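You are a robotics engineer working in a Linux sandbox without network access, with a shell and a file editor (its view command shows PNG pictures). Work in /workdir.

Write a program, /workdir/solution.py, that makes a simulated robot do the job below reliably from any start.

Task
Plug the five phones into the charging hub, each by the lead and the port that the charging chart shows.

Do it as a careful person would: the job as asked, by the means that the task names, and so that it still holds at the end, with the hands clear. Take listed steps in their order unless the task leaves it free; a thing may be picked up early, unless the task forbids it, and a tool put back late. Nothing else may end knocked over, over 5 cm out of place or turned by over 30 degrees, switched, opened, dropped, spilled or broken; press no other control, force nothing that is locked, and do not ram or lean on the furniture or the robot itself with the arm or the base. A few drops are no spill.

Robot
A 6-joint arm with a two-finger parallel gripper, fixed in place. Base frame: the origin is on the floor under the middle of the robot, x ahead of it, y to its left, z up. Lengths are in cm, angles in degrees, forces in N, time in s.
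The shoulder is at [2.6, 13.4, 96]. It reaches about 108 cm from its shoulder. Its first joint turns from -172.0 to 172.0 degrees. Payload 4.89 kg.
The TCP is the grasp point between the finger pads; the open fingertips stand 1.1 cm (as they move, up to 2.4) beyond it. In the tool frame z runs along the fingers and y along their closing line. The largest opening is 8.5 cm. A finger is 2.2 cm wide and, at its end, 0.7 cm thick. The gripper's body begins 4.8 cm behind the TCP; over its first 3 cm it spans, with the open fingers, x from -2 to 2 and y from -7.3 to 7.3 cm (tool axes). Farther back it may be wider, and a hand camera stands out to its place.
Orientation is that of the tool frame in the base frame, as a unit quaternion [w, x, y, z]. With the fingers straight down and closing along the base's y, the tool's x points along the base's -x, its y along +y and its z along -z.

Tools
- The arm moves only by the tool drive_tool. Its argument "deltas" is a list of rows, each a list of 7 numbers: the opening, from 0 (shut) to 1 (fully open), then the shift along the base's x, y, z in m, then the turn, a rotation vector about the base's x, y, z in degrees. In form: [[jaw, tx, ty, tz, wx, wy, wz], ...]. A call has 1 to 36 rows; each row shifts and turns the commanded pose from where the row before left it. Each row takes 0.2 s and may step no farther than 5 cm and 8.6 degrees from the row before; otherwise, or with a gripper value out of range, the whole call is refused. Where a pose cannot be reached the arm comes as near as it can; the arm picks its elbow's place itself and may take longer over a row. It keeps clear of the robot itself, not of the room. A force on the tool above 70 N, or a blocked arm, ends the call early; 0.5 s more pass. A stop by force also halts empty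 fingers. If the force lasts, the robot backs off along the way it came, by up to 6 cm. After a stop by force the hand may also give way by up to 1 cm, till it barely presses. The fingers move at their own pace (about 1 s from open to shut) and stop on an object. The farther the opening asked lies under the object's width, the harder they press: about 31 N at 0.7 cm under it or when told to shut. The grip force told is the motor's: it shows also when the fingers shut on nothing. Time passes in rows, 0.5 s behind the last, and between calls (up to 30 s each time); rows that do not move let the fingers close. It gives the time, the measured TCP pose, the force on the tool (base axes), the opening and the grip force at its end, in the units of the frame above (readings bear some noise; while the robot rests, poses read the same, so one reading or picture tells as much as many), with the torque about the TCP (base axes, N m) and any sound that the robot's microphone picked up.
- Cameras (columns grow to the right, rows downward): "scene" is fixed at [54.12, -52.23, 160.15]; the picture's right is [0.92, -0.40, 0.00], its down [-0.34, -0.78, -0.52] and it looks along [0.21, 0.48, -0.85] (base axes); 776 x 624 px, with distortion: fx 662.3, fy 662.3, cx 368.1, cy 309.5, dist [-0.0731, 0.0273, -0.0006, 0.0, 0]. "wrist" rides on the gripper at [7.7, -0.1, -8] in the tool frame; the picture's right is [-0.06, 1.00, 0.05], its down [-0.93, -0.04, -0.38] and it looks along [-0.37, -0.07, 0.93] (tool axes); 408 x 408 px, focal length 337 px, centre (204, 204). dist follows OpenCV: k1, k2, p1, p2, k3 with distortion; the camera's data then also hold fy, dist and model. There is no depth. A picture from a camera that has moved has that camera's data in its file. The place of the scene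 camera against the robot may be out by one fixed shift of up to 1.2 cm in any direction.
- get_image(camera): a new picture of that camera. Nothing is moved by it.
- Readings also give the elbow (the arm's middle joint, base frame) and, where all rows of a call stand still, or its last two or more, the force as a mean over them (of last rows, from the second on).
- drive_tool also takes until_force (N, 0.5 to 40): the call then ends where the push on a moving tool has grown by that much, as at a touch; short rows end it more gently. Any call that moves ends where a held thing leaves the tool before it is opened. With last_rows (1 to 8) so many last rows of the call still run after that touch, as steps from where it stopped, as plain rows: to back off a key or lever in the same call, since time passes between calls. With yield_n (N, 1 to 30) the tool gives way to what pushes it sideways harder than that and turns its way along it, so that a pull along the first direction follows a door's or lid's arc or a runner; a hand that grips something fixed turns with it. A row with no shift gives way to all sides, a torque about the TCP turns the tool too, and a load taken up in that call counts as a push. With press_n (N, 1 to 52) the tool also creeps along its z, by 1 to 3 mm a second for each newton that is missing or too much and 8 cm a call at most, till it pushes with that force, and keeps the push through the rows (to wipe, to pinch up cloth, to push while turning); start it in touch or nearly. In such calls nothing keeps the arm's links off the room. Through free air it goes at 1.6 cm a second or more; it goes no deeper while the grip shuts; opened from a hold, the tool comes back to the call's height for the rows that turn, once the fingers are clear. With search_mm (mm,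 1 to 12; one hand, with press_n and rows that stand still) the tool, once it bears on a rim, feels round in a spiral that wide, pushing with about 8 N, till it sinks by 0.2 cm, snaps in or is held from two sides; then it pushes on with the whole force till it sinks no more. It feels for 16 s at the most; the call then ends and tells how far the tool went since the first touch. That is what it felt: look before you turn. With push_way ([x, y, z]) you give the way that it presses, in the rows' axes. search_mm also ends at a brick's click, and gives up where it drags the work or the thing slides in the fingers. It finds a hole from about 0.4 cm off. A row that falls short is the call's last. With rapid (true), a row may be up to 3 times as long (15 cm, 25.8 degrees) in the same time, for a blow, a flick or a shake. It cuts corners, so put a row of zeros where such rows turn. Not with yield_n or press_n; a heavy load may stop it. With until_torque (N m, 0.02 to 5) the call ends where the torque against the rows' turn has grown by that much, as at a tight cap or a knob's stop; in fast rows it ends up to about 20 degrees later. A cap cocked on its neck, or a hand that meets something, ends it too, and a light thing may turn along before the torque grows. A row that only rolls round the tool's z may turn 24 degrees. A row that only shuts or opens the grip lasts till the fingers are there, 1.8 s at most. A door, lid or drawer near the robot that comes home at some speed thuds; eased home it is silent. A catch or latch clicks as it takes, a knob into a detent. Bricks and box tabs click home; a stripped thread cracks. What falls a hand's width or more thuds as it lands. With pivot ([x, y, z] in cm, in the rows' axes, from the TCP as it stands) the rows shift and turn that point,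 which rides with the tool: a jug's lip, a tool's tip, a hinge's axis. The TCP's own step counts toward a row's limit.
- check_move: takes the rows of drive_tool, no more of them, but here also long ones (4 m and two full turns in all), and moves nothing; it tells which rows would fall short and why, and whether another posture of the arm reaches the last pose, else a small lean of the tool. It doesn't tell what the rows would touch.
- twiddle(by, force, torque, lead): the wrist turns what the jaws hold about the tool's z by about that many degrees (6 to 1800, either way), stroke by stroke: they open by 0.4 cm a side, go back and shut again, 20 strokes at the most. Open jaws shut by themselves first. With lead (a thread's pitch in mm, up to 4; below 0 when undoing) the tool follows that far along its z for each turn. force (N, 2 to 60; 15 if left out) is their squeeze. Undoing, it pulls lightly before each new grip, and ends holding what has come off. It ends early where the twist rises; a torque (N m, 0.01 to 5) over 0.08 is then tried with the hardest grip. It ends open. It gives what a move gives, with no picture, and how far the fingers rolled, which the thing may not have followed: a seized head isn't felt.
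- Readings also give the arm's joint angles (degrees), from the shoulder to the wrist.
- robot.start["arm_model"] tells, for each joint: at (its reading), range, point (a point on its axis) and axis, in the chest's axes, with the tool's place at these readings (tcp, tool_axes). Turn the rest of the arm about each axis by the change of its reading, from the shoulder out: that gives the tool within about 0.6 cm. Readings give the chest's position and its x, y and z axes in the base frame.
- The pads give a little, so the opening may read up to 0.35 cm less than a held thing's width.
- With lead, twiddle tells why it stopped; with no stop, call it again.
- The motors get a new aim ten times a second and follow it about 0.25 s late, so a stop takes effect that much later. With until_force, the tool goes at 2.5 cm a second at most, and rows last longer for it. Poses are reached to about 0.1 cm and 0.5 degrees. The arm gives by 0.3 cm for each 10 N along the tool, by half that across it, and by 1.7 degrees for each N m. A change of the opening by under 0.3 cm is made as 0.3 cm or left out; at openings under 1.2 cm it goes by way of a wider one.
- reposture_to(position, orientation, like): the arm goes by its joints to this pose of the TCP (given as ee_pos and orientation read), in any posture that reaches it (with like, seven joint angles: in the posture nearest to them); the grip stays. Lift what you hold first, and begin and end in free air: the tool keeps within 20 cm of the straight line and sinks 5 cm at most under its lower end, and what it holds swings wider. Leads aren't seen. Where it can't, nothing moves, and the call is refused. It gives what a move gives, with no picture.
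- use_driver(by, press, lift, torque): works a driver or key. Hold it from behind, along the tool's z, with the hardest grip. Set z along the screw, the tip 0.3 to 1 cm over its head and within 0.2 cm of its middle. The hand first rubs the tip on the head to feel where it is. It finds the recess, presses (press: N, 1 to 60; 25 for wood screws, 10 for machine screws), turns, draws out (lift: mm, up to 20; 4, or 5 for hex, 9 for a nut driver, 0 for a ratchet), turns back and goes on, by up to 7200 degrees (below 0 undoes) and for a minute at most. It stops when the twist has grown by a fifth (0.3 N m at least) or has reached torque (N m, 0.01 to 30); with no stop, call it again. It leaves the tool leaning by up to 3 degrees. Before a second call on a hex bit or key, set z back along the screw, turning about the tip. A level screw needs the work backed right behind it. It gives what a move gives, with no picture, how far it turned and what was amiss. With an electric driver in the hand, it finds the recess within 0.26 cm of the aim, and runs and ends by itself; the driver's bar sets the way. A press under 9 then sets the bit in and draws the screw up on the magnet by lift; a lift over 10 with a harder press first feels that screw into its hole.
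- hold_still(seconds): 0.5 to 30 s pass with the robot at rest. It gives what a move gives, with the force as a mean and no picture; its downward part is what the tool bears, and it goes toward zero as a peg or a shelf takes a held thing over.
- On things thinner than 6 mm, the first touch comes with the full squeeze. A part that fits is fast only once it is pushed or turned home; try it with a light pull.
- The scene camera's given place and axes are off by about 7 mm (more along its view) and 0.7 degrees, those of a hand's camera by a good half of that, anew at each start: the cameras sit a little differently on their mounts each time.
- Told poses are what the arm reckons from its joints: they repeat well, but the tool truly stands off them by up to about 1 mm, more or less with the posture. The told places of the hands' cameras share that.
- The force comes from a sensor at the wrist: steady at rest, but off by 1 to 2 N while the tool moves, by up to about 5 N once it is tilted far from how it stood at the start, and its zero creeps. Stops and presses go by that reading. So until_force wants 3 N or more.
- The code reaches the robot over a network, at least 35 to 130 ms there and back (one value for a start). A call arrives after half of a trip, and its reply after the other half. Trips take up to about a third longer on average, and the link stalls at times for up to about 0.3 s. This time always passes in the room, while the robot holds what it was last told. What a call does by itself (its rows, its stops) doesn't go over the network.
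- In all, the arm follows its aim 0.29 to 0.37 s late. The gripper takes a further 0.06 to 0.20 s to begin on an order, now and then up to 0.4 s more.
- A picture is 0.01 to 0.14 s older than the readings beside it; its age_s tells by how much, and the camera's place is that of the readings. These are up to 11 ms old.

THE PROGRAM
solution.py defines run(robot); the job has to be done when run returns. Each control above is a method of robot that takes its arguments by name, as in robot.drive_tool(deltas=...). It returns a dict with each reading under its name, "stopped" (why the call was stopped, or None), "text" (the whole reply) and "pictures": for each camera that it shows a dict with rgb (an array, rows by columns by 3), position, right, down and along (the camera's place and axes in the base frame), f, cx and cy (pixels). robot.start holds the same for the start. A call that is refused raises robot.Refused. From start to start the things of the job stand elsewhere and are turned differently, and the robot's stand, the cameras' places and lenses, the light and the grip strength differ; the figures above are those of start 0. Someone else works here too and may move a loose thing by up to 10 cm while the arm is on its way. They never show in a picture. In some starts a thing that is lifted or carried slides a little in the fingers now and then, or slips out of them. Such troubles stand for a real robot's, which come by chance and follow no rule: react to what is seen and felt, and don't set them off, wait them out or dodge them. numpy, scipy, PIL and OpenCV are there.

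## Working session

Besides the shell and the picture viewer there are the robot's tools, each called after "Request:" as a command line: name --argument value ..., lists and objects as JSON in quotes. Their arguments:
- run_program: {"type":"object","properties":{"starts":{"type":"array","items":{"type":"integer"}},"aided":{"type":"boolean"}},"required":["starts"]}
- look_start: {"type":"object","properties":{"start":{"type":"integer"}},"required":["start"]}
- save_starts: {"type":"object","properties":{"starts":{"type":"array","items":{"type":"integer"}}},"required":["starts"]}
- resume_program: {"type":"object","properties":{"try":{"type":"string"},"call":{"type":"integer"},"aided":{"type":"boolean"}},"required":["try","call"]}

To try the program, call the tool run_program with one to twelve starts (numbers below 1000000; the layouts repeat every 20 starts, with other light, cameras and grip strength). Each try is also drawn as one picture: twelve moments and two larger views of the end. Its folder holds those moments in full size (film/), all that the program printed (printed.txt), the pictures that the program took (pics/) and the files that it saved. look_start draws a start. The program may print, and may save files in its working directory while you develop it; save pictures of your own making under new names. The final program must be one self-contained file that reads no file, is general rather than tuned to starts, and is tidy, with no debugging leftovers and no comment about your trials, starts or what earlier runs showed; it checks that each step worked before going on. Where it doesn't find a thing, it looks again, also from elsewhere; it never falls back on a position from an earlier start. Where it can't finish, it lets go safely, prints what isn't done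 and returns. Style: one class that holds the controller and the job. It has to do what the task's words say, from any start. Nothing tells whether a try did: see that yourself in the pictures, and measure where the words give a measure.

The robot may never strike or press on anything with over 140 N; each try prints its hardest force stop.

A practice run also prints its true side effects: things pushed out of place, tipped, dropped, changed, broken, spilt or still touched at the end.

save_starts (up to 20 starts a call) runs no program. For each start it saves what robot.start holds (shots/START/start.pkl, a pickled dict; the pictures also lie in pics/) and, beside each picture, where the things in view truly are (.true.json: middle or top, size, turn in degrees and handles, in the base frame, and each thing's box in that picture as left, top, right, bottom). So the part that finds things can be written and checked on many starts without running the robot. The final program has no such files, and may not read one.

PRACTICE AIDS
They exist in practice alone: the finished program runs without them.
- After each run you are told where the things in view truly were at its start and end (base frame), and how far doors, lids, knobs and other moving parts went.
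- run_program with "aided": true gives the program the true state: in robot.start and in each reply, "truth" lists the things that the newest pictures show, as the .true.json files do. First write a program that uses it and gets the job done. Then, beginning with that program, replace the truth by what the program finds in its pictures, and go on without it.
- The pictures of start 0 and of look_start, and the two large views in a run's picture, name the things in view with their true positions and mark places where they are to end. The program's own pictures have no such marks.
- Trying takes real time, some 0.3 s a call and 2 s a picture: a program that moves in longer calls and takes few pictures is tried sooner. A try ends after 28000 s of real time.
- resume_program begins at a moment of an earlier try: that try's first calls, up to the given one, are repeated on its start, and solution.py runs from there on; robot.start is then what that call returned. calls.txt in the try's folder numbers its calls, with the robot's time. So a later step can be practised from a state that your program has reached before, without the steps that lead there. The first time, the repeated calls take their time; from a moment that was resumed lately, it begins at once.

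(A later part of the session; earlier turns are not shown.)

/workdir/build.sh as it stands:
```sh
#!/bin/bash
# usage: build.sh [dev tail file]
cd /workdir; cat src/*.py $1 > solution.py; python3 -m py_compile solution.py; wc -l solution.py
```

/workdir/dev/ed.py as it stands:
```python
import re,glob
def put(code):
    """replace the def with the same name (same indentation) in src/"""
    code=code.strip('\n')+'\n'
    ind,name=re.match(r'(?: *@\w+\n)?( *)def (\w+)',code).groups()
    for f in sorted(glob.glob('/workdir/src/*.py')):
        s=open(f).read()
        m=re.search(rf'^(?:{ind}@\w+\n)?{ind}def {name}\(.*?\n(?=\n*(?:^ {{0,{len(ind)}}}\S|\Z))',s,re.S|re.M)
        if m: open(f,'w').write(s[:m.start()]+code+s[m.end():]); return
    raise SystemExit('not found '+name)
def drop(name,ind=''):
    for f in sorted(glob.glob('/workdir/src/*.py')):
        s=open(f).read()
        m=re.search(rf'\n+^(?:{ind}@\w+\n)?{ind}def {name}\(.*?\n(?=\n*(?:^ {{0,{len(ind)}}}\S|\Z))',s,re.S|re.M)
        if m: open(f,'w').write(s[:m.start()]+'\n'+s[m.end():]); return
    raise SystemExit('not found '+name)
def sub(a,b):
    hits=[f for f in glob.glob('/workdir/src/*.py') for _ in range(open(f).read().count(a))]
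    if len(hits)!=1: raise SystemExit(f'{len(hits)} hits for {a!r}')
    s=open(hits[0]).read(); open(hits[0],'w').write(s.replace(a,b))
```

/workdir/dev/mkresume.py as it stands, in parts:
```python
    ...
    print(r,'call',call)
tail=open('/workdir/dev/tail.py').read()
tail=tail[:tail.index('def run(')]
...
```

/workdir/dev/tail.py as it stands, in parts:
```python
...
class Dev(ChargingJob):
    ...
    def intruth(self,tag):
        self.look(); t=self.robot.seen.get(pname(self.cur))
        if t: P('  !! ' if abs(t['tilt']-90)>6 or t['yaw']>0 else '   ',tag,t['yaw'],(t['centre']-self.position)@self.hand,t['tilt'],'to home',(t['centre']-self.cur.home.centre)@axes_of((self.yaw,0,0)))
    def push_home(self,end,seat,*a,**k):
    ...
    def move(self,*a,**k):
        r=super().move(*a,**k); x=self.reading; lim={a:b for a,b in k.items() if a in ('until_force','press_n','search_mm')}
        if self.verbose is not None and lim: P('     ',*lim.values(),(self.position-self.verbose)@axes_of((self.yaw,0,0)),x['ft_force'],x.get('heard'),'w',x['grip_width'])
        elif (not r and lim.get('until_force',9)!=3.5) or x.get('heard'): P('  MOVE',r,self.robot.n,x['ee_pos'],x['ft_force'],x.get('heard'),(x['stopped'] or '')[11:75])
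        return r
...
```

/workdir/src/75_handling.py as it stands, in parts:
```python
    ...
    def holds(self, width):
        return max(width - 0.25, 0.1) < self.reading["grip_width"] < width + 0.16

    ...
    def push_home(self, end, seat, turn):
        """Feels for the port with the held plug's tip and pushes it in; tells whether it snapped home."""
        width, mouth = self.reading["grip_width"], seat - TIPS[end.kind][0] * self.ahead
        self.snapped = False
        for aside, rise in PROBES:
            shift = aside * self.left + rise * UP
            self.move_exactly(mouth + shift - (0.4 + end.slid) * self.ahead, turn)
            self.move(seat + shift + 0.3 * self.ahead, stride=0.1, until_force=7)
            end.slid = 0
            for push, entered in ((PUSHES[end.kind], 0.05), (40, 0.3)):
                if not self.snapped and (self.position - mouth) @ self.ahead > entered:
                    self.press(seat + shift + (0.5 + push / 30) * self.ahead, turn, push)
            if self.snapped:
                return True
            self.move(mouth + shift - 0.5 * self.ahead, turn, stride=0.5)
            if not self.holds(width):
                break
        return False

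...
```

```bash
cd /workdir; tail -n 50 runs/019_*/log.txt runs/02[012]_*/log.txt | cut -c1-170 | sed 's/array//g; s/  */ /g'
```

```text
==> runs/019_start12/log.txt <==
t 845.1 origin [85.44 12.86 77.15] yaw 6.90 sides [7, -15, 4, 23, 0, -31, -4, 14, -7, -23]
 11 wide green plug side -10.5 depth 27.4 yaw -98 
 fit z 0.43 [-98. -1. 9.] sup 0.48 sw -0.15 (([ 0.27, -0.13, -0.3 ]), -10, 90) | shift -0.20 skew 0 pitch 0 open 2.50 cost 0.0 
 take wide green plug True w 0.89 F 41.0 tips 0.08 dtable 0.00
 !!TOPPLE -90
{'name': 'wide green plug', 'centre': [61.3, -1.2, 73.3], 'size': [1.7, 0.9, 4.4], 'yaw': -17.0, 'tilt': 90, 'foot_top_z': [72.9, 73.8]}
#3 t=936 call=85 green
 31 wide green plug side -11.0 depth 25.8 yaw -105 
 fit z 0.47 [-107. -0. -2.] sup 0.92 sw -0.05 (([0.05, 0.07, 0.14]), -180, 90) | shift -0.20 skew 0 pitch 0 open 2.50 cost 0.0 
 take wide green plug True w 1.68 F 41.0 tips 0.11 dtable -0.02
 draw 68 [0.7 0.4 0.3 0.5 0.6 0.7] False
 !! held 96.0 [ 0.2 -0.01 -2.09] 90 to home [-1.77 0.03 0.05]
 7 [-0.61 -0.02 0.05] [1.0, 0.3, -0.4] None w 1.68
 22 [-0.02 -0.03 0.04] [-1.0, -0.2, 0.4] snap w 1.68
 !! after 97.0 [ 0.26 0.04 -2.15] 89 to home [-0.06 0.02 -0.05]
 laid cost 0.7 bend -120 side 31 depth 16 off [4.4 1. 0.5] yaw -167 83 h 1.3
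#4 t=1039 call=154 green
 41 small green plug side 26.7 depth 17.3 yaw 82 
 fit z 0.58 [ 80. -10. -4.] sup 0.92 sw -0.06 (([0.08, 0.12, 0.13]), -180, 83) | shift -0.30 skew 0 pitch 0 open 2.05 cost 0.0 
 take small green plug True w 1.19 F 40.6 tips 0.10 dtable 0.05
 !!SEAT roll 0 tilt -9 raised 0.13 [6.92 8.79 0.1 ]
 !! held 97.0 [ 0.06 -0.04 -2.07] 91 to home [-1.57 0.07 -0.15]
 7 [-0.26 -0. 0.02] [-0.3, -0.4, -0.1] None w 1.19
 13 [ 0.12 -0. 0.04] [-1.5, -0.3, -0.3] snap w 1.19
 !! after 97.0 [ 0.1 -0.02 -2.11] 91 to home [-0.07 -0.01 -0.15]
 CHECK h0 0.04/0.05 p0 -0.05/0.18 h1 0.07/0.06 p1 -0.08/0.07 h2 0.04/0.07 p2 -0.09/0.17 h3 0.04/0.10 p3 -0.04/0.09 h4 0.05/0.13 p4 -0.10/0.15

==> runs/020_start20/log.txt <==
t 695.6 origin [89.74 -4.81 76.82] yaw -0.66 sides [7, -14, 4, 23, 0, -32, -4, 14, -7, -23]
#1 t=707 call=16 black
 11 small black plug side 26.5 depth 23.2 yaw 60 
 fit z 0.61 [ 62. -15. -3.] sup 0.91 sw -0.02 (([ 0.05, 0.13, -0.06]), 0, 75) | shift -0.38 skew 0 pitch 0 open 2.05 cost 0.0 
 take small black plug True w 1.28 F 31.0 tips 0.10 dtable 0.00
 !!SEAT roll 0 tilt -15 raised 0.19 [-0.7 14.52 -0.13]
 held -90.0 [ 0.3 -0.02 -1.8 ] 90 to home [-1.63 -0.02 -0.02]
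 7 [-0.33 -0. -0.01] [0.2, -0.2, -0.5] None w 1.28
 13 [0.04 0.03 0.01] [-1.1, 0.0, 0.2] snap w 1.28
 after -91.0 [ 0.37 -0.04 -1.82] 89 to home [-0.03 -0. -0.02]
 CHECK h0 0.04/0.04 p0 -0.01/0.08 h1 0.07/0.00 p1 0.00/0.07 h3 0.05/0.03 p3 0.03/0.03

==> runs/021_start22/log.txt <==
t 851.4 origin [ 83.41 -11.17 77.38] yaw 0.68 sides [7, -14, 4, 23, 0, -32, -4, 14, -7, -23]
 SURVEY? 1 small grey plug (([ 74. , -37.01, 73.73]), np.float64(1.14)) ([73.2, -37.1, 73.6], 90, [73.2, 74.0])
#1 t=863 call=16 black
 11 small black plug side 29.0 depth 21.3 yaw 82 
 fit z 0.31 [83. 2. -0.] sup 0.83 sw 0.07 (([ 0.05, 0.12, -0.41]), -179, 90) | shift -0.20 skew 0 pitch 0 open 2.05 cost 0.0 
 take small black plug True w 1.52 F 38.2 tips 0.10 dtable 0.01
 !!SEAT roll -36 tilt 0 raised -0.00 None
 !!TOPPLE -36
 NOT SEATED
#2 t=938 call=74 black
 21 small black plug side 27.1 depth 24.6 yaw 68 
 fit z 0.26 [70. -0. -3.] sup 0.81 sw 0.02 (([ 0.11, 0.12, -0.15]), 0, 90) | shift -0.20 skew 0 pitch 0 open 2.05 cost 0.0 
 take small black plug True w 1.33 F 38.8 tips 0.09 dtable -0.01
 held -89.0 [ 0.02 -0.03 -2.17] 90 to home [-1.53 -0.07 -0.1 ]
 7 [-0.38 -0.04 -0.02] [-1.3, 0.6, 0.2] None w 1.33
 13 [ 0.01 -0.01 -0. ] [-2.6, 0.8, 0.1] snap w 1.33
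 after -89.0 [-0. 0.02 -2.11] 90 to home [-0.23 0.01 -0. ]
 CHECK h0 0.10/0.05 p0 0.10/0.18 h1 0.19/0.20 p1 0.11/0.23 h3 0.10/0.07 p3 0.12/0.23 h4 0.10/0.02 p4 0.09/0.21

==> runs/022_start12/log.txt <==
t 1172.3 origin [85.44 12.86 77.15] yaw 6.90 sides [7, -15, 4, 23, 0, -31, -4, 14, -7, -23]
#1 t=1184 call=15 green
 11 small green plug side 27.0 depth 18.5 yaw 68 
 fit z 1.05 [ 73. -34. -4.] sup 0.92 sw -0.08 (([0.09, 0.16, 0.05]), 179, 56) | shift -0.60 skew 0 pitch 0 open 2.05 cost 0.0 
 take small green plug True w 1.19 F 41.0 tips 0.08 dtable 0.00
 !!SEAT roll 0 tilt -34 raised 0.67 [ 7.03 34.17 0.19]
 !! held 98.0 [ 0.4 0.04 -1.45] 90 to home [-1.68 -0.02 -0.15]
 7 [-0.3 -0. 0.06] [-2.3, -1.2, 0.1] None w 1.19
 13 [ 0.07 -0.03 0.08] [-3.7, -1.7, 0.5] snap w 1.19
 !! after 97.0 [ 0.43 0.02 -1.47] 89 to home [-0.07 -0.01 -0.05]
 CHECK h0 0.05/0.05 p0 -0.07/0.18 h1 0.09/0.06 p1 -0.08/0.07 h2 0.02/0.07 p2 -0.12/0.17 h3 0.07/0.10 p3 -0.06/0.09 h4 0.06/0.13 p4 -0.12/0.15
```

```bash
cd /workdir && cat > /tmp/e.py <<'EOF'
import sys; sys.path.insert(0,'/workdir/dev')
from ed import *
sub('''            self.move(mouth + shift - 0.5 * self.ahead, turn, stride=0.5)
            if not self.holds(width):
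''','''            gripped_short = (self.position - seat) @ self.ahead > 0.15
            self.move(mouth + shift - 0.5 * self.ahead, turn, stride=0.5)
            if gripped_short or not self.holds(width):
''')
EOF
python3 /tmp/e.py; sed -i "s/ or t\['yaw'\]>0 else/ else/" dev/tail.py; cat dev/brief.py; ./build.sh dev/tail.py
```

```text
import sys,re,glob
for pat in sys.argv[1:]:
  for d in sorted(glob.glob(f'/workdir/runs/{pat}')):
    s=re.sub(r' +',' ',open(d+'/log.txt').read()).replace('array','').replace('np.float32','').replace('np.float64','').replace(' port moved [0. 0. 0.]\n','')
    s=re.sub(r'the force on the tool changed.*','UF',s); s=re.sub(r'(?s)Traceback.*dev time limit','TIME LIMIT',s); s=re.sub(r'(?m)^ SURVEY.*\n',lambda m:m[0][:110].rstrip()+'\n',s)
    s=re.sub(r'!! (held|after) (.*\] (8[4-9]|9[0-6]) to)',r'\1 \2',s); s=re.sub(r'(?m)^ 8 \[.*\n','',s); s=re.sub(r' None w [0-9.]+\n',' |',s)
    blocks=re.split(r'(?m)^(?=#)',s); print('=====',d.split('/')[-1],blocks[0].strip()[:60],'steps',len(blocks)-1)
    for b in blocks[1:]:
        if re.search(r'NOT SEATED|MOVE|Trace|!!|\| 7 ',b): print(b.rstrip())
1475 solution.py
```

Request:
run_program --starts '[105,107,108,110,111,115,116,117,2002,3003,4012,5000]' --aided true

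```text
start 105: the program ran to its end; ended at 1141 s after 934 calls; force stops 0; side effects: none; picture: runs/023_start105/film.png
truly, at the start (base frame, cm): red lead middle [68.1, 1.0, 73.5]; wide red plug middle [81.0, -0.6, 73.8], turned -114.0 degrees; small red plug middle [78.6, -6.1, 73.7], turned -98.0 degrees; green lead middle [71.0, 6.7, 73.7]; wide green plug middle [79.4, 10.2, 73.8], turned -100.0 degrees; small green plug middle [85.1, 11.1, 73.7], turned -67.0 degrees; grey lead middle [55.1, -21.7, 73.5]; wide grey plug middle [69.8, -21.8, 73.8], turned -125.0 degrees; small grey plug middle [62.9, -30.5, 73.7], turned -94.0 degrees; black lead middle [65.5, -14.2, 73.5]; wide black plug middle [77.4, -15.8, 73.8], turned -103.0 degrees; small black plug middle [78.1, -17.9, 73.7], turned -103.0 degrees; orange lead middle [73.7, 14.4, 73.7]; wide orange plug middle [80.4, 25.6, 73.8], turned -41.0 degrees; small orange plug middle [87.3, 18.0, 73.7], turned -66.0 degrees
truly, at the end (base frame, cm): red lead middle [74.3, -2.4, 74.8]; wide red plug middle [86.0, 7.9, 77.5], turned -93.0 degrees; small red plug middle [85.3, -13.7, 77.5], turned -94.0 degrees; green lead middle [76.3, 15.8, 76.7]; wide green plug middle [85.8, 4.5, 77.5], turned -94.0 degrees; small green plug middle [87.5, 23.6, 77.5], turned 87.0 degrees; grey lead middle [75.4, -14.6, 75.5]; wide grey plug middle [85.5, 1.0, 77.6], turned -93.0 degrees; small grey plug middle [84.4, -30.4, 77.5], turned -94.0 degrees; black lead middle [76.6, 3.4, 75.5]; wide black plug middle [85.4, -2.5, 77.5], turned -93.0 degrees; small black plug middle [87.0, 15.2, 77.5], turned -93.0 degrees; orange lead middle [73.1, -13.3, 74.8]; wide orange plug middle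 [85.2, -6.0, 77.5], turned -93.0 degrees; small orange plug middle [84.8, -21.9, 77.4], turned -95.0 degrees; yellow phone middle [95.6, 14.7, 77.5], turned -93.0 degrees
seated 10 steps 14

start 107: the program ran to its end; ended at 1078 s after 807 calls; force stops 0; side effects: none; picture: runs/023_start107/film.png
truly, at the start (base frame, cm): red lead middle [60.9, -2.8, 73.1]; wide red plug middle [75.6, -0.4, 73.3], turned -92.0 degrees; small red plug middle [70.5, -3.1, 73.3], turned -63.0 degrees; green lead middle [55.3, 10.8, 73.3]; wide green plug middle [69.8, 12.9, 73.3], turned -85.0 degrees; small green plug middle [64.5, 2.4, 73.3], turned -115.0 degrees; grey lead middle [62.4, -30.2, 73.1]; wide grey plug middle [74.9, -25.2, 73.3], turned -84.0 degrees; small grey plug middle [75.1, -32.5, 73.3], turned -76.0 degrees; black lead middle [54.5, -19.2, 73.2]; wide black plug middle [66.0, -16.1, 73.3], turned -43.0 degrees; small black plug middle [64.6, -13.0, 73.3], turned -34.0 degrees; orange lead middle [61.8, 19.1, 73.4]; wide orange plug middle [68.0, 22.7, 73.3], turned -134.0 degrees; small orange plug middle [73.9, 26.0, 73.4], turned -90.0 degrees; charger middle [46.0, -48.3, 73.7], turned 108.0 degrees
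truly, at the end (base frame, cm): red lead middle [66.7, -4.7, 74.4]; wide red plug middle [79.1, 5.1, 77.1], turned -96.0 degrees; small red plug middle [77.1, -16.2, 77.1], turned -96.0 degrees; green lead middle [69.2, 13.4, 76.4]; wide green plug middle [78.7, 1.6, 77.1], turned -97.0 degrees; small green plug middle [81.2, 20.8, 77.2], turned 84.0 degrees; grey lead middle [67.3, -16.4, 74.9]; wide grey plug middle [78.3, -1.9, 77.1], turned -96.0 degrees; small grey plug middle [75.2, -33.3, 77.2], turned -97.0 degrees; black lead middle [69.2, 7.0, 76.3]; wide black plug middle [77.8, -5.3, 77.0], turned -97.0 degrees; small black plug middle [80.2, 12.2, 77.2], turned 83.0 degrees; orange lead middle [65.0, -16.8, 74.8]; wide orange plug middle [77.5, -8.8, 77.1], turned -96.0 degrees; small orange plug middle [76.1, -24.8, 77.2], turned -96.0 degrees; purple phone middle [85.9, -17.2, 77.2], turned -96.0 degrees
seated 10 steps 12

start 108: the program ran to its end; ended at 930 s after 718 calls; force stops 0; side effects: none; picture: runs/023_start108/film.png
truly, at the start (base frame, cm): red lead middle [53.6, -8.4, 73.8]; wide red plug middle [67.0, -6.0, 73.9], turned -56.0 degrees; small red plug middle [64.8, -10.3, 73.8], turned -82.0 degrees; green lead middle [52.1, -3.0, 73.7]; wide green plug middle [58.8, 5.8, 73.9], turned -34.0 degrees; small green plug middle [66.1, -1.1, 73.8], turned -106.0 degrees; grey lead middle [49.1, -35.1, 73.7]; wide grey plug middle [63.9, -35.9, 73.9], turned -124.0 degrees; small grey plug middle [57.1, -40.1, 73.8], turned -66.0 degrees; black lead middle [51.8, -21.7, 73.7]; wide black plug middle [61.6, -20.1, 73.9], turned -116.0 degrees; small black plug middle [66.1, -21.2, 73.8], turned -80.0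 degrees; orange lead middle [50.2, 18.0, 73.7]; wide orange plug middle [62.3, 17.7, 73.9], turned -48.0 degrees; small orange plug middle [60.7, 12.5, 73.8], turned -109.0 degrees; yellow phone middle [82.7, 8.0, 77.9], turned -92.0 degrees
truly, at the end (base frame, cm): red lead middle [61.7, -8.4, 75.1]; wide red plug middle [73.4, 1.2, 77.6], turned -91.0 degrees; small red plug middle [72.8, -19.8, 77.9], turned -92.0 degrees; green lead middle [63.3, 9.3, 76.9]; wide green plug middle [73.3, -2.3, 77.7], turned -92.0 degrees; small green plug middle [73.9, 17.2, 77.9], turned 88.0 degrees; grey lead middle [63.3, -21.5, 75.7]; wide grey plug middle [73.2, -5.8, 77.6], turned -91.0 degrees; small grey plug middle [72.3, -37.7, 77.9], turned -92.0 degrees; black lead middle [62.5, 1.3, 76.9]; wide black plug middle [72.9, -9.3, 77.6], turned -92.0 degrees; small black plug middle [73.6, 8.2, 77.9], turned 88.0 degrees; orange lead middle [61.0, -19.4, 75.0]; wide orange plug middle [73.0, -12.8, 77.7], turned -91.0 degrees; small orange plug middle [72.5, -28.8, 77.9], turned -92.0 degrees; yellow phone middle [82.8, 8.0, 77.9], turned -92.0 degrees
seated 10 steps 10

start 110: the program ran to its end; ended at 952 s after 786 calls; force stops 0; side effects: none; picture: runs/023_start110/film.png
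truly, at the start (base frame, cm): red lead middle [60.7, -15.0, 74.2]; wide red plug middle [73.0, -17.1, 74.4], turned -81.0 degrees; small red plug middle [71.4, -21.5, 74.3], turned -94.0 degrees; green lead middle [60.7, 10.4, 74.1]; wide green plug middle [68.4, 23.2, 74.4], turned -77.0 degrees; small green plug middle [68.7, 12.1, 74.3], turned -106.0 degrees; grey lead middle [55.8, -34.7, 74.1]; wide grey plug middle [66.1, -28.2, 74.4], turned -67.0 degrees; small grey plug middle [69.5, -33.4, 74.3], turned -77.0 degrees; black lead middle [51.7, -18.6, 74.1]; wide black plug middle [59.7, -14.2, 74.4], turned -100.0 degrees; small black plug middle [67.9, -22.7, 74.3], turned -94.0 degrees; orange lead middle [43.1, 17.2, 74.0]; wide orange plug middle [57.4, 21.6, 74.4], turned -77.0 degrees; small orange plug middle [50.3, 8.9, 74.3], turned -172.0 degrees
truly, at the end (base frame, cm): red lead middle [62.0, -3.8, 75.4]; wide red plug middle [72.4, 4.7, 78.1], turned -89.0 degrees; small red plug middle [73.1, -16.8, 78.1], turned -90.0 degrees; green lead middle [61.4, 11.3, 75.8]; wide green plug middle [72.4, 1.2, 78.1], turned -90.0 degrees; small green plug middle [72.8, 20.5, 78.1], turned 90.0 degrees; grey lead middle [63.2, -17.9, 75.8]; wide grey plug middle [72.4, -2.2, 78.1], turned -89.0 degrees; small grey plug middle [73.1, -33.7, 78.1], turned -90.0 degrees; black lead middle [62.8, 5.7, 77.2]; wide black plug middle [72.4, -5.7, 78.1], turned -91.0 degrees; small black plug middle [72.9, 12.0, 78.1], turned 90.0 degrees; orange lead middle [60.8, -18.3, 75.6]; wide orange plug middle [72.4, -9.3, 78.0], turned -88.0 degrees; small orange plug middle [73.1, -25.3, 78.1], turned -90.0 degrees; purple phone middle [81.7, -16.8, 78.1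], turned -90.0 degrees
seated 10 steps 13

start 111: the program ran to its end; ended at 1044 s after 811 calls; force stops 0; side effects: none; picture: runs/023_start111/film.png
truly, at the start (base frame, cm): red lead middle [65.6, -8.6, 73.5]; wide red plug middle [77.1, -1.9, 73.6], turned -76.0 degrees; small red plug middle [78.6, -8.4, 73.5], turned -74.0 degrees; green lead middle [64.3, 22.6, 73.3]; wide green plug middle [78.3, 20.6, 73.6], turned -97.0 degrees; small green plug middle [74.1, 16.6, 73.5], turned -100.0 degrees; grey lead middle [69.6, -36.3, 73.3]; wide grey plug middle [78.7, -28.0, 73.6], turned -110.0 degrees; small grey plug middle [84.4, -40.2, 73.5], turned -80.0 degrees; black lead middle [61.0, -9.1, 73.5]; wide black plug middle [72.9, -14.9, 73.7], turned -130.0 degrees; small black plug middle [68.4, -19.8, 73.5], turned -128.0 degrees; orange lead middle [71.0, 37.9, 73.3]; wide orange plug middle [84.1, 31.3, 73.6], turned -165.0 degrees; small orange plug middle [73.6, 26.6, 73.5], turned -169.0 degrees
truly, at the end (base frame, cm): red lead middle [71.5, -3.0, 75.2]; wide red plug middle [82.9, 6.5, 77.3], turned -89.0 degrees; small red plug middle [83.1, -14.5, 77.6], turned -89.0 degrees; green lead middle [71.4, 12.2, 76.6]; wide green plug middle [83.0, 3.0, 77.3], turned -90.0 degrees; small green plug middle [82.6, 22.5, 77.6], turned 91.0 degrees; grey lead middle [73.8, -16.5, 75.4]; wide grey plug middle [83.0, -0.5, 77.4], turned -89.0 degrees; small grey plug middle [83.3, -32.6, 77.6], turned -90.0 degrees; black lead middle [71.0, 4.7, 75.0]; wide black plug middle [83.1, -4.0, 77.3], turned 91.0 degrees; small black plug middle [82.7, 13.4, 77.6], turned 91.0 degrees; orange lead middle [71.4, -17.8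, 75.1]; wide orange plug middle [83.1, -7.5, 77.4], turned -89.0 degrees; small orange plug middle [83.2, -23.5, 77.6], turned -90.0 degrees; purple phone middle [92.4, -14.3, 77.6], turned -89.0 degrees
seated 10 steps 12

start 115: the program ran to its end; ended at 196 s after 412 calls; force stops 0; side effects: post leaflet was pushed out of place; picture: runs/023_start115/film.png
truly, at the start (base frame, cm): red lead middle [55.4, 3.9, 72.8]; wide red plug middle [67.3, 9.9, 73.0], turned -69.0 degrees; small red plug middle [68.5, 1.7, 73.0], turned -83.0 degrees; green lead middle [52.0, 13.0, 72.8]; wide green plug middle [60.1, 21.1, 73.0], turned -73.0 degrees; small green plug middle [65.6, 17.2, 73.0], turned -51.0 degrees; grey lead middle [58.7, -24.3, 72.9]; wide grey plug middle [68.5, -23.7, 73.1], turned -60.0 degrees; small grey plug middle [71.3, -28.0, 73.0], turned -87.0 degrees; black lead middle [48.2, -6.7, 72.9]; wide black plug middle [55.9, 3.8, 73.1], turned -41.0 degrees; small black plug middle [60.7, -3.6, 73.0], turned -98.0 degrees; orange lead middle [53.7, 40.6, 72.8]; wide orange plug middle [67.0, 34.2, 73.0], turned -102.0 degrees; small orange plug middle [60.0, 34.2, 73.0], turned -78.0 degrees; yellow phone middle [77.5, 24.4, 77.0], turned -85.0 degrees
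truly, at the end (base frame, cm): red lead middle [55.4, 3.9, 72.8]; wide red plug middle [67.3, 9.9, 73.0], turned -69.0 degrees; small red plug middle [68.5, 1.7, 73.0], turned -83.0 degrees; green lead middle [52.0, 13.0, 72.8]; wide green plug middle [60.1, 21.1, 73.0], turned -73.0 degrees; small green plug middle [65.6, 17.2, 73.0], turned -51.0 degrees; grey lead middle [58.7, -24.3, 72.9]; wide grey plug middle [68.5, -23.7, 73.1], turned -60.0 degrees; small grey plug middle [71.3, -28.0, 73.0], turned -87.0 degrees; black lead middle [48.2, -6.7, 72.9]; wide black plug middle [55.9, 3.8, 73.1], turned -41.0 degrees; orange lead middle [53.7, 40.6, 72.8]; wide orange plug middle [67.0, 34.2, 73.0], turned -102.0 degrees; small orange plug middle [60.0, 34.2, 73.0], turned -78.0 degrees; mailer leaflet middle [99.5, -79.0, 85.9], turned -86.0 degrees; boxed phone middle [69.4, -37.0, 73.5], turned -50.0 degrees
EXC
seated 0 steps 0

start 116: the program ran to its end; ended at 948 s after 777 calls; force stops 0; side effects: none; picture: runs/023_start116/film.png
truly, at the start (base frame, cm): red lead middle [51.4, -22.3, 73.4]; wide red plug middle [63.5, -15.8, 73.6], turned -53.0 degrees; small red plug middle [61.1, -19.1, 73.6], turned -60.0 degrees; green lead middle [53.6, -7.7, 73.3]; wide green plug middle [62.6, -2.5, 73.6], turned -70.0 degrees; small green plug middle [69.3, -8.9, 73.5], turned -86.0 degrees; grey lead middle [53.0, -36.9, 73.3]; wide grey plug middle [65.8, -32.3, 73.6], turned -119.0 degrees; small grey plug middle [64.7, -42.4, 73.5], turned -77.0 degrees; black lead middle [46.7, -33.1, 73.4]; wide black plug middle [57.8, -25.9, 73.6], turned -85.0 degrees; small black plug middle [60.5, -38.4, 73.5], turned -96.0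 degrees; orange lead middle [52.5, 15.9, 73.3]; wide orange plug middle [67.3, 10.7, 73.6], turned -133.0 degrees; small orange plug middle [58.0, 7.9, 73.5], turned -100.0 degrees
truly, at the end (base frame, cm): red lead middle [59.1, -15.8, 74.9]; wide red plug middle [70.9, -5.2, 77.3], turned -90.0 degrees; small red plug middle [70.4, -26.0, 77.7], turned -93.0 degrees; green lead middle [59.8, 2.8, 74.7]; wide green plug middle [70.8, -8.7, 77.3], turned -90.0 degrees; small green plug middle [70.7, 10.9, 77.7], turned -94.0 degrees; grey lead middle [61.1, -28.0, 75.3]; wide grey plug middle [70.8, -12.2, 77.3], turned -90.0 degrees; small grey plug middle [70.3, -44.4, 77.7], turned -91.0 degrees; black lead middle [59.7, -8.4, 74.9]; wide black plug middle [70.8, -15.7, 77.3], turned -90.0 degrees; small black plug middle [70.7, 1.7, 77.7], turned -91.0 degrees; orange lead middle [58.5, -28.0, 75.0]; wide orange plug middle [70.8, -19.2, 77.3], turned -90.0 degrees; small orange plug middle [70.3, -35.2, 77.7], turned -91.0 degrees; purple phone middle [79.8, -26.1, 77.7], turned -90.0 degrees
seated 10 steps 12

start 117: the program ran to its end; ended at 933 s after 806 calls; force stops 0; side effects: none; picture: runs/023_start117/film.png
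truly, at the start (base frame, cm): red lead middle [66.9, -1.0, 73.9]; wide red plug middle [78.0, 1.9, 74.2], turned -121.0 degrees; small red plug middle [79.9, -4.3, 74.1], turned -69.0 degrees; green lead middle [72.5, 6.5, 74.1]; wide green plug middle [78.2, 15.4, 74.2], turned -74.0 degrees; small green plug middle [86.9, 12.1, 74.1], turned -66.0 degrees; grey lead middle [60.6, -21.9, 73.9]; wide grey plug middle [66.4, -10.4, 74.2], turned -2.0 degrees; small grey plug middle [70.2, -16.6, 74.3], turned -86.0 degrees; black lead middle [72.2, -15.5, 74.0]; wide black plug middle [82.1, -6.7, 74.2], turned -63.0 degrees; small black plug middle [85.0, -12.6, 74.1], turned -63.0 degrees; orange lead middle [70.3, 32.3, 73.9]; wide orange plug middle [80.7, 25.3, 74.2], turned -148.0 degrees; small orange plug middle [75.8, 20.4, 74.1], turned -171.0 degrees
truly, at the end (base frame, cm): red lead middle [77.7, 3.3, 75.5]; wide red plug middle [89.0, 14.2, 77.9], turned -87.0 degrees; small red plug middle [89.6, -6.6, 78.3], turned -88.0 degrees; green lead middle [78.0, 19.7, 75.5]; wide green plug middle [89.1, 10.7, 77.9], turned -87.0 degrees; small green plug middle [88.0, 30.3, 78.3], turned -88.0 degrees; grey lead middle [81.0, -9.5, 75.5]; wide grey plug middle [89.3, 7.2, 77.9], turned -87.0 degrees; small grey plug middle [90.4, -24.9, 78.4], turned -89.0 degrees; black lead middle [79.2, 10.0, 75.4]; wide black plug middle [89.4, 3.7, 77.9], turned -87.0 degrees; small black plug middle [88.4, 21.1, 78.3], turned -88.0 degrees; orange lead middle [77.7, -7.8, 75.7]; wide orange plug middle [89.6, 0.2, 77.9], turned -87.0 degrees; small orange plug middle [90.0, -15.8, 78.3], turned -88.0 degrees; purple phone middle [99.0, -6.2, 78.3], turned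 -88.0 degrees
seated 10 steps 11

start 2002: the program ran to its end; ended at 990 s after 788 calls; force stops 0; side effects: none; picture: runs/023_start2002/film.png
truly, at the start (base frame, cm): red lead middle [64.9, -14.4, 73.4]; wide red plug middle [77.8, -11.6, 73.6], turned -92.0 degrees; small red plug middle [77.5, -18.2, 73.6], turned -92.0 degrees; green lead middle [58.2, -12.2, 73.5]; wide green plug middle [65.5, -0.7, 73.6], turned -68.0 degrees; small green plug middle [65.8, -5.1, 73.6], turned -6.0 degrees; grey lead middle [61.5, -32.4, 73.4]; wide grey plug middle [74.9, -26.1, 73.6], turned -86.0 degrees; small grey plug middle [73.3, -37.1, 73.6], turned -78.0 degrees; black lead middle [55.8, -23.0, 73.4]; wide black plug middle [67.5, -16.7, 73.6], turned -82.0 degrees; small black plug middle [67.7, -20.8, 73.6], turned -52.0 degrees; orange lead middle [66.9, 14.8, 73.4]; wide orange plug middle [80.7, 8.9, 73.6], turned -115.0 degrees; small orange plug middle [70.9, 3.3, 73.6], turned -144.0 degrees
truly, at the end (base frame, cm): red lead middle [70.6, -14.6, 74.7]; wide red plug middle [82.0, -4.1, 77.3], turned -89.0 degrees; small red plug middle [82.1, -25.1, 77.7], turned -89.0 degrees; green lead middle [71.5, 1.7, 76.5]; wide green plug middle [82.0, -7.7, 77.4], turned -89.0 degrees; small green plug middle [81.6, 11.9, 77.7], turned 91.0 degrees; grey lead middle [72.7, -27.0, 75.5]; wide grey plug middle [82.1, -11.2, 77.3], turned -89.0 degrees; small grey plug middle [82.3, -43.2, 77.7], turned -89.0 degrees; black lead middle [71.1, -4.1, 75.5]; wide black plug middle [82.1, -14.6, 77.3], turned -89.0 degrees; small black plug middle [81.7, 2.8, 77.7], turned -90.0 degrees; orange lead middle [70.2, -26.1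, 74.8]; wide orange plug middle [82.2, -18.2, 77.3], turned -89.0 degrees; small orange plug middle [82.2, -34.1, 77.6], turned -89.0 degrees; yellow phone middle [91.1, 2.9, 77.7], turned -89.0 degrees
seated 10 steps 11

start 3003: the program ran to its end; ended at 1106 s after 903 calls; force stops 0; side effects: none; picture: runs/023_start3003/film.png
truly, at the start (base frame, cm): red lead middle [47.6, 1.3, 72.5]; wide red plug middle [60.3, 6.0, 72.8], turned -101.0 degrees; small red plug middle [59.7, -0.5, 72.7], turned -80.0 degrees; green lead middle [52.1, 19.8, 72.7]; wide green plug middle [66.7, 18.4, 72.8], turned -124.0 degrees; small green plug middle [60.6, 11.6, 72.7], turned -108.0 degrees; grey lead middle [56.5, -17.6, 72.7]; wide grey plug middle [69.4, -20.4, 72.8], turned -111.0 degrees; small grey plug middle [66.5, -25.9, 72.7], turned -117.0 degrees; black lead middle [57.8, -14.4, 72.7]; wide black plug middle [69.0, -7.0, 72.8], turned -69.0 degrees; small black plug middle [70.7, -13.4, 72.7], turned -72.0 degrees; orange lead middle [52.8, 24.0, 72.6]; wide orange plug middle [62.3, 32.2, 72.8], turned -24.0 degrees; small orange plug middle [63.0, 25.4, 72.7], turned -113.0 degrees; charger middle [51.3, -52.1, 73.2], turned -85.0 degrees
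truly, at the end (base frame, cm): red lead middle [59.1, 0.9, 74.1]; wide red plug middle [69.7, 12.5, 76.5], turned -83.0 degrees; small red plug middle [71.3, -8.3, 76.8], turned -87.0 degrees; green lead middle [59.3, 15.5, 74.4]; wide green plug middle [69.9, 9.1, 76.4], turned -85.0 degrees; small green plug middle [68.4, 28.6, 76.8], turned -85.0 degrees; grey lead middle [62.5, -11.7, 74.4]; wide grey plug middle [70.3, 5.6, 76.6], turned -85.0 degrees; small grey plug middle [72.8, -26.3, 76.8], turned -87.0 degrees; black lead middle [59.2, 10.8, 73.9]; wide black plug middle [70.4, 2.1, 76.5], turned -86.0 degrees; small black plug middle [69.1, 19.5, 76.8], turned -86.0 degrees; orange lead middle [59.4, -9.7, 74.3]; wide orange plug middle [70.9, -1.4, 76.5], turned -85.0 degrees; small orange plug middle [72.1, -17.3, 76.8], turned -86.0 degrees; yellow phone middle [78.3, 20.3, 76.8], turned -85.0 degrees
seated 10 steps 15

start 4012: the program ran to its end; ended at 1679 s after 1316 calls; force stops 0; side effects: none; picture: runs/023_start4012/film.png
truly, at the start (base frame, cm): red lead middle [62.2, 11.8, 73.3]; wide red plug middle [74.7, 9.2, 73.3], turned -153.0 degrees; small red plug middle [72.0, 7.5, 73.3], turned -89.0 degrees; green lead middle [61.4, 19.9, 73.2]; wide green plug middle [75.3, 26.7, 73.3], turned -77.0 degrees; small green plug middle [71.7, 18.5, 73.3], turned -75.0 degrees; grey lead middle [74.1, -16.4, 73.1]; wide grey plug middle [85.6, -20.4, 73.3], turned -149.0 degrees; small grey plug middle [84.4, -24.0, 73.3], turned -105.0 degrees; black lead middle [73.8, -5.4, 73.1]; wide black plug middle [84.6, -7.3, 73.3], turned -145.0 degrees; small black plug middle [85.9, -12.2, 73.3], turned -110.0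 degrees; orange lead middle [65.8, 34.2, 73.1]; wide orange plug middle [76.5, 36.5, 73.3], turned -102.0 degrees; small orange plug middle [79.8, 34.2, 73.3], turned -73.0 degrees
truly, at the end (base frame, cm): red lead middle [73.8, 6.4, 74.4]; wide red plug middle [83.3, 19.7, 77.1], turned -83.0 degrees; small red plug middle [86.4, -1.8, 77.0], turned -83.0 degrees; green lead middle [64.6, 18.8, 74.2]; wide green plug middle [83.6, 16.3, 77.1], turned 93.0 degrees; small green plug middle [58.1, 32.3, 73.8], turned 176.0 degrees; grey lead middle [77.4, -4.2, 75.4]; wide grey plug middle [84.1, 12.7, 77.1], turned -83.0 degrees; small grey plug middle [88.4, -18.4, 77.1], turned -84.0 degrees; black lead middle [72.5, 24.0, 74.5]; wide black plug middle [84.5, 9.2, 77.1], turned -84.0 degrees; small black plug middle [70.3, 37.4, 73.6], turned -80.0 degrees; orange lead middle [74.6, -4.9, 74.8]; wide orange plug middle [84.9, 5.7, 77.1], turned -83.0 degrees; small orange plug middle [87.5, -10.1, 77.0], turned -83.0 degrees; blue phone middle [97.0, -17.4, 77.1], turned -83.0 degrees
EXC
seated 9 steps 18

start 5000: the program ran to its end; ended at 1007 s after 867 calls; force stops 0; side effects: none; picture: runs/023_start5000/film.png
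truly, at the start (base frame, cm): red lead middle [71.2, -3.7, 72.8]; wide red plug middle [86.7, -1.5, 73.0], turned -112.0 degrees; small red plug middle [80.0, -8.7, 73.0], turned -75.0 degrees; green lead middle [74.2, 9.9, 73.0]; wide green plug middle [83.9, 13.0, 73.0], turned -100.0 degrees; small green plug middle [87.7, 12.3, 73.0], turned -60.0 degrees; grey lead middle [63.8, -34.5, 72.8]; wide grey plug middle [73.3, -29.1, 73.0], turned -95.0 degrees; small grey plug middle [78.3, -34.3, 73.0], turned -90.0 degrees; black lead middle [66.2, -17.6, 72.8]; wide black plug middle [79.9, -16.4, 73.0], turned -119.0 degrees; small black plug middle [75.6, -27.3, 73.0], turned -94.0 degrees; orange lead middle [64.8, 10.4, 72.8]; wide orange plug middle [79.1, 17.2, 73.0], turned -80.0 degrees; small orange plug middle [73.5, 11.5, 73.0], turned -70.0 degrees
truly, at the end (base frame, cm): red lead middle [77.2, -9.0, 74.0]; wide red plug middle [88.5, 2.2, 76.8], turned -90.0 degrees; small red plug middle [88.4, -19.0, 76.9], turned -91.0 degrees; green lead middle [79.2, 9.4, 75.7]; wide green plug middle [88.5, -1.3, 76.8], turned -91.0 degrees; small green plug middle [88.9, 18.1, 77.0], turned 90.0 degrees; grey lead middle [78.9, -20.4, 74.5]; wide grey plug middle [88.5, -4.8, 76.8], turned -90.0 degrees; small grey plug middle [88.2, -36.6, 77.0], turned -91.0 degrees; black lead middle [78.6, 2.5, 74.6]; wide black plug middle [88.3, -8.4, 76.8], turned -90.0 degrees; small black plug middle [88.8, 9.3, 77.0], turned -91.0 degrees; orange lead middle [76.3, -20.1, 74.4]; wide orange plug middle [88.2, -11.9, 76.8], turned -91.0 degrees; small orange plug middle [88.3, -27.9, 77.0], turned -91.0 degrees; yellow phone middle [97.8, 9.1, 77.0], turned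 -91.0 degrees
seated 10 steps 12
```

```bash
cd /workdir; cat runs/023_start115/log.txt | cut -c1-200 | tail -22; python3 dev/brief.py 023_start4012 | cut -c1-260
```

```text
  MOVE False 391 [93.59, -52.53, 84.38] [1.1, -1.1, 2.1] None 
  MOVE False 400 [93.59, -52.54, 84.38] [0.8, -1.0, 1.9] None 
  MOVE False 401 [93.53, -52.59, 84.38] [0.7, -0.8, 2.2] None 
  MOVE False 410 [93.52, -52.71, 84.41] [0.8, -1.3, 2.0] None 
  MOVE False 411 [93.53, -52.7, 84.41] [0.9, -2.0, 1.6] None 
Traceback (most recent call last):
  File "solution.py", line 1472, in run
    try: j.work(); j.withdraw()
         ~~~~~~^^
  File "solution.py", line 1337, in work
    self.learn_job()
    ~~~~~~~~~~~~~~^^
  File "solution.py", line 1398, in learn_job
    super().learn_job(); P('t',self.reading['time'],'origin',self.origin,'yaw %.2f'%self.yaw,'sides',[round(self.side_of(e.port)) for e in self.ends])
    ~~~~~~~~~~~~~~~~~^^
  File "solution.py", line 895, in learn_job
    hub, ports, colours = self.find_station()
                          ~~~~~~~~~~~~~~~~~^^
  File "solution.py", line 870, in find_station
    raise RuntimeError("the ports of the hub and the phones were not all found")
RuntimeError: the ports of the hub and the phones were not all found

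===== 023_start4012 t 69.9 origin [85.42 12.85 77.13] yaw 6.82 sides [7, -15, 4, steps 16
#9 t=748 call=581 green
 91 wide green plug side 14.0 depth 9.9 yaw 120 
 fit z 0.47 [118. -5. -2.] sup 0.87 sw -0.05 (([ 0.02, -0. , 0.12]), 179, 90) | shift -0.90 skew 0 pitch 0 open 2.50 cost 2.6 SWEEP
 92 small green plug side 11.1 depth 4.6 yaw 75 
 fit z 0.40 [75. -2. -2.] sup 0.92 sw -0.06 (([0.04, 0.14, 0.05]), -180, 90) | shift -0.20 skew 0 pitch 0 open 1.70 cost 0.5 
 MOVE False 619 [79.84, 23.08, 76.12] [-0.4, -0.4, 1.4] None row 5: UF
 take small green plug False w 1.68 F 0.2 tips 0.77 dtable 0.00
 NOT SEATED
#10 t=798 call=638 green
 101 wide green plug side 14.0 depth 9.9 yaw 120 
 fit z 0.47 [118. -6. -1.] sup 0.86 sw -0.05 (([0.01, 0. , 0.12]), 179, 90) | shift -0.91 skew 0 pitch 0 open 2.50 cost 2.6 SWEEP
 102 small green plug side 11.1 depth 4.6 yaw 75 
 fit z 0.41 [75. -3. -2.] sup 0.92 sw -0.06 (([0.03, 0.12, 0.06]), 180, 90) | shift -0.20 skew 0 pitch 0 open 1.70 cost 3.5 
 take wide green plug True w 1.71 F 33.8 tips 0.12 dtable -0.03
 !!draw -1 [ 0.7 1.3 5.6 51.6] False
 MOVE False 691 [74.64, 24.88, 85.22] [-3.9, -0.7, 5.6] None row 1: UF
 MOVE False 692 [74.65, 24.81, 85.28] [-2.4, -0.5, 3.4] None row 3: UF
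 MOVE True 694 [74.6, 24.79, 87.19] [-0.6, -0.3, 0.3] thud 
 NOT SEATED
 SURVEY? 11 small green plug None ([84.6, 28.5, 73.6], 88, [72.9, 74.2])
 !!DISTURBED small black plug 15.9 90
#11 t=893 call=719 green
 111 wide green plug side 24.8 depth 13.9 yaw 98 
 fit z 0.71 [99. 3. -5.] sup 0.91 sw -0.03 (([ 0.01, -0.02, 0.03]), 179, 99) | shift 0.00 skew 0 pitch 0 open 2.50 cost 0.4 
 take wide green plug True w 1.68 F 33.8 tips 0.10 dtable -0.01
 !!SEAT roll 0 tilt 0 raised 0.26 [6.82 0.01 0.16]
 MOVE True 753 [74.16, 36.47, 110.98] [-2.0, 0.7, -1.4] pop 
 draw 68 [0.6 0.9 0.5 0.5 0.7 0.4] False
 !! held 96.0 [ 0.02 0.01 -1.86] 100 to home [-1.76 -0.07 0.07]
 7 [-0.73 0.01 -0.18] [0.4, -0.3, -1.7] | 22 [-0.4 0.01 -0.16] [-1.0, -0.2, 0.1] | 40 [ 0.19 0.03 -0.12] [-3.7, -1.3, 1.6] snap w 1.68
 after 97.0 [-0.29 0.01 -1.8 ] 95 to home [-0.13 0.04 -0.13]
 MOVE False 818 [83.16, 19.66, 79.04] [-1.1, -0.2, 0.5] None row 7: UF
 !!CHECK h0 0.14/0.14 p0 -0.11/0.12 h1 0.12/0.13 h2 0.00/0.05 p2 -0.13/0.14 h3 0.04/0.07 p3 -0.38/11.45 h4 0.01/0.09 p4 -0.12/0.04
 moved small black plug 4.5 90
 laid cost 2.4 bend -100 side 31 depth 25 off [4.7 0.5 0.9] yaw -179 81 h 2.0
#12 t=1030 call=836 green
 121 small green plug side 26.5 depth 25.1 yaw 75 
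 fit z 0.87 [ 78. -10. -0.] sup 0.86 sw -0.06 (([ 0.1 , 0.13, -0.02]), 170, 81) | shift -0.32 skew 0 pitch 0 open 2.05 cost 0.0 
 take small green plug True w 0.73 F 33.8 tips 0.10 dtable 0.02
 !!TOPPLE 90
 MOVE False 873 [59.68, 39.43, 76.69] [-1.1, -0.2, 1.3] None row 10: UF
 NOT SEATED
#13 t=1102 call=891 green
 131 small green plug side 27.9 depth 23.4 yaw 75 
 fit z 0.82 [ 83. -11. -6.] sup 0.88 sw -0.05 (([ 0.05, 0.13, -0.05]), 171, 80) | shift -0.34 skew 0 pitch 0 open 2.05 cost 0.0 
 take small green plug True w 1.36 F 34.3 tips 0.09 dtable 0.01
 !!TOPPLE -48
 NOT SEATED
#14 t=1174 call=948 green
 141 small green plug side 22.3 depth 25.0 yaw 75 
 fit z 0.88 [ 84. -17. -13.] sup 0.94 sw -0.06 (([0.06, 0.18, 0.02]), 177, 75) | shift -0.40 skew 0 pitch 0 open 2.05 cost 0.0 
 take small green plug True w 1.4 F 34.0 tips 0.12 dtable -0.02
 !!SEAT roll -28 tilt -17 raised 0.50 [15.4 18.36 26.65]
 held 104.0 [ 0.26 -0.04 -1.56] 93 to home [-1.49 -0.04 0. ]
 7 [-0.56 0.01 -0.01] [-2.0, -0.7, 1.0] | 13 [-0.56 0.02 -0. ] [-2.4, -1.0, 0.9] | 7 [-0.57 -0.01 0.02] [-2.2, -0.7, 0.8] | 13 [-0.57 -0.02 0.02] [-2.4, -0.5, 0.3] | 7 [-0.57 0.03 -0.1 ] [-2.3, -0.9, -0.1] | 13 [-0.57 0.02 -0.09] [-2.4, -0.9, 0.8] | 7 [-0.64 -
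 !!TOPPLE -28
 NOT SEATED
#15 t=1348 call=1075 green
 151 small green plug side 26.7 depth 25.0 yaw 82 
 fit z 0.99 [ 87. -11. 12.] sup 0.88 sw -0.08 (([-0.01, 0.11, 0.11]), 173, 74) | shift -0.33 skew 0 pitch 0 open 2.05 cost 0.0 
 take small green plug True w 1.4 F 33.8 tips 0.10 dtable 0.01
 !!SEAT roll -28 tilt -11 raised 0.61 [12.42 11.79 27.39]
 held 104.0 [ 0.16 -0.01 -1.6 ] 87 to home [-1.49 -0.04 -0.1 ]
 7 [-0.58 -0.07 0.03] [-1.7, -0.7, 0.4] | 13 [-0.59 -0.08 -0.01] [-1.8, -0.7, 1.5] | 7 [-0.53 0.02 0.13] [-2.1, -0.4, 0.7] | 13 [-0.52 0.01 0.15] [-2.4, -0.8, 0.5] | 7 [-0.58 -0.02 -0.04] [-1.8, -0.8, 0.4] | 13 [-0.58 -0.03 -0.03] [-1.9, -0.5, 0.4] | 7 [-0.52 
 !!TOPPLE -28
 NOT SEATED
#16 t=1514 call=1194 green
 161 small green plug side 29.8 depth 23.0 yaw 82 
 fit z 0.91 [ 90. -10. 10.] sup 0.90 sw -0.08 (([0.03, 0.18, 0.04]), 175, 75) | shift -0.30 skew 0 pitch 0 open 2.05 cost 0.0 
 take small green plug True w 1.36 F 33.8 tips 0.12 dtable 0.01
 !!SEAT roll -24 tilt -9 raised 0.53 [10.59 9.32 23.47]
 held 103.0 [ 0.19 -0.03 -1.69] 85 to home [-1.61 -0.13 -0.1 ]
 7 [-0.6 0. 0.01] [-1.8, -0.8, 0.7] | 13 [-0.57 -0.03 0.05] [-2.3, -0.8, 0.4] | 7 [-0.54 0.07 0.18] [-2.7, -0.6, 0.5] | 13 [-0.52 0.04 0.19] [-2.4, -0.6, 0.6] | 7 [-0.61 -0.03 -0.11] [-1.8, -0.3, 0.9] | 13 [-0.58 -0.02 -0.1 ] [-2.4, -0.4, 0.8] | 7 [-0.53 -0.02
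 !!TOPPLE -24
 NOT SEATED
TIME LIMIT
```

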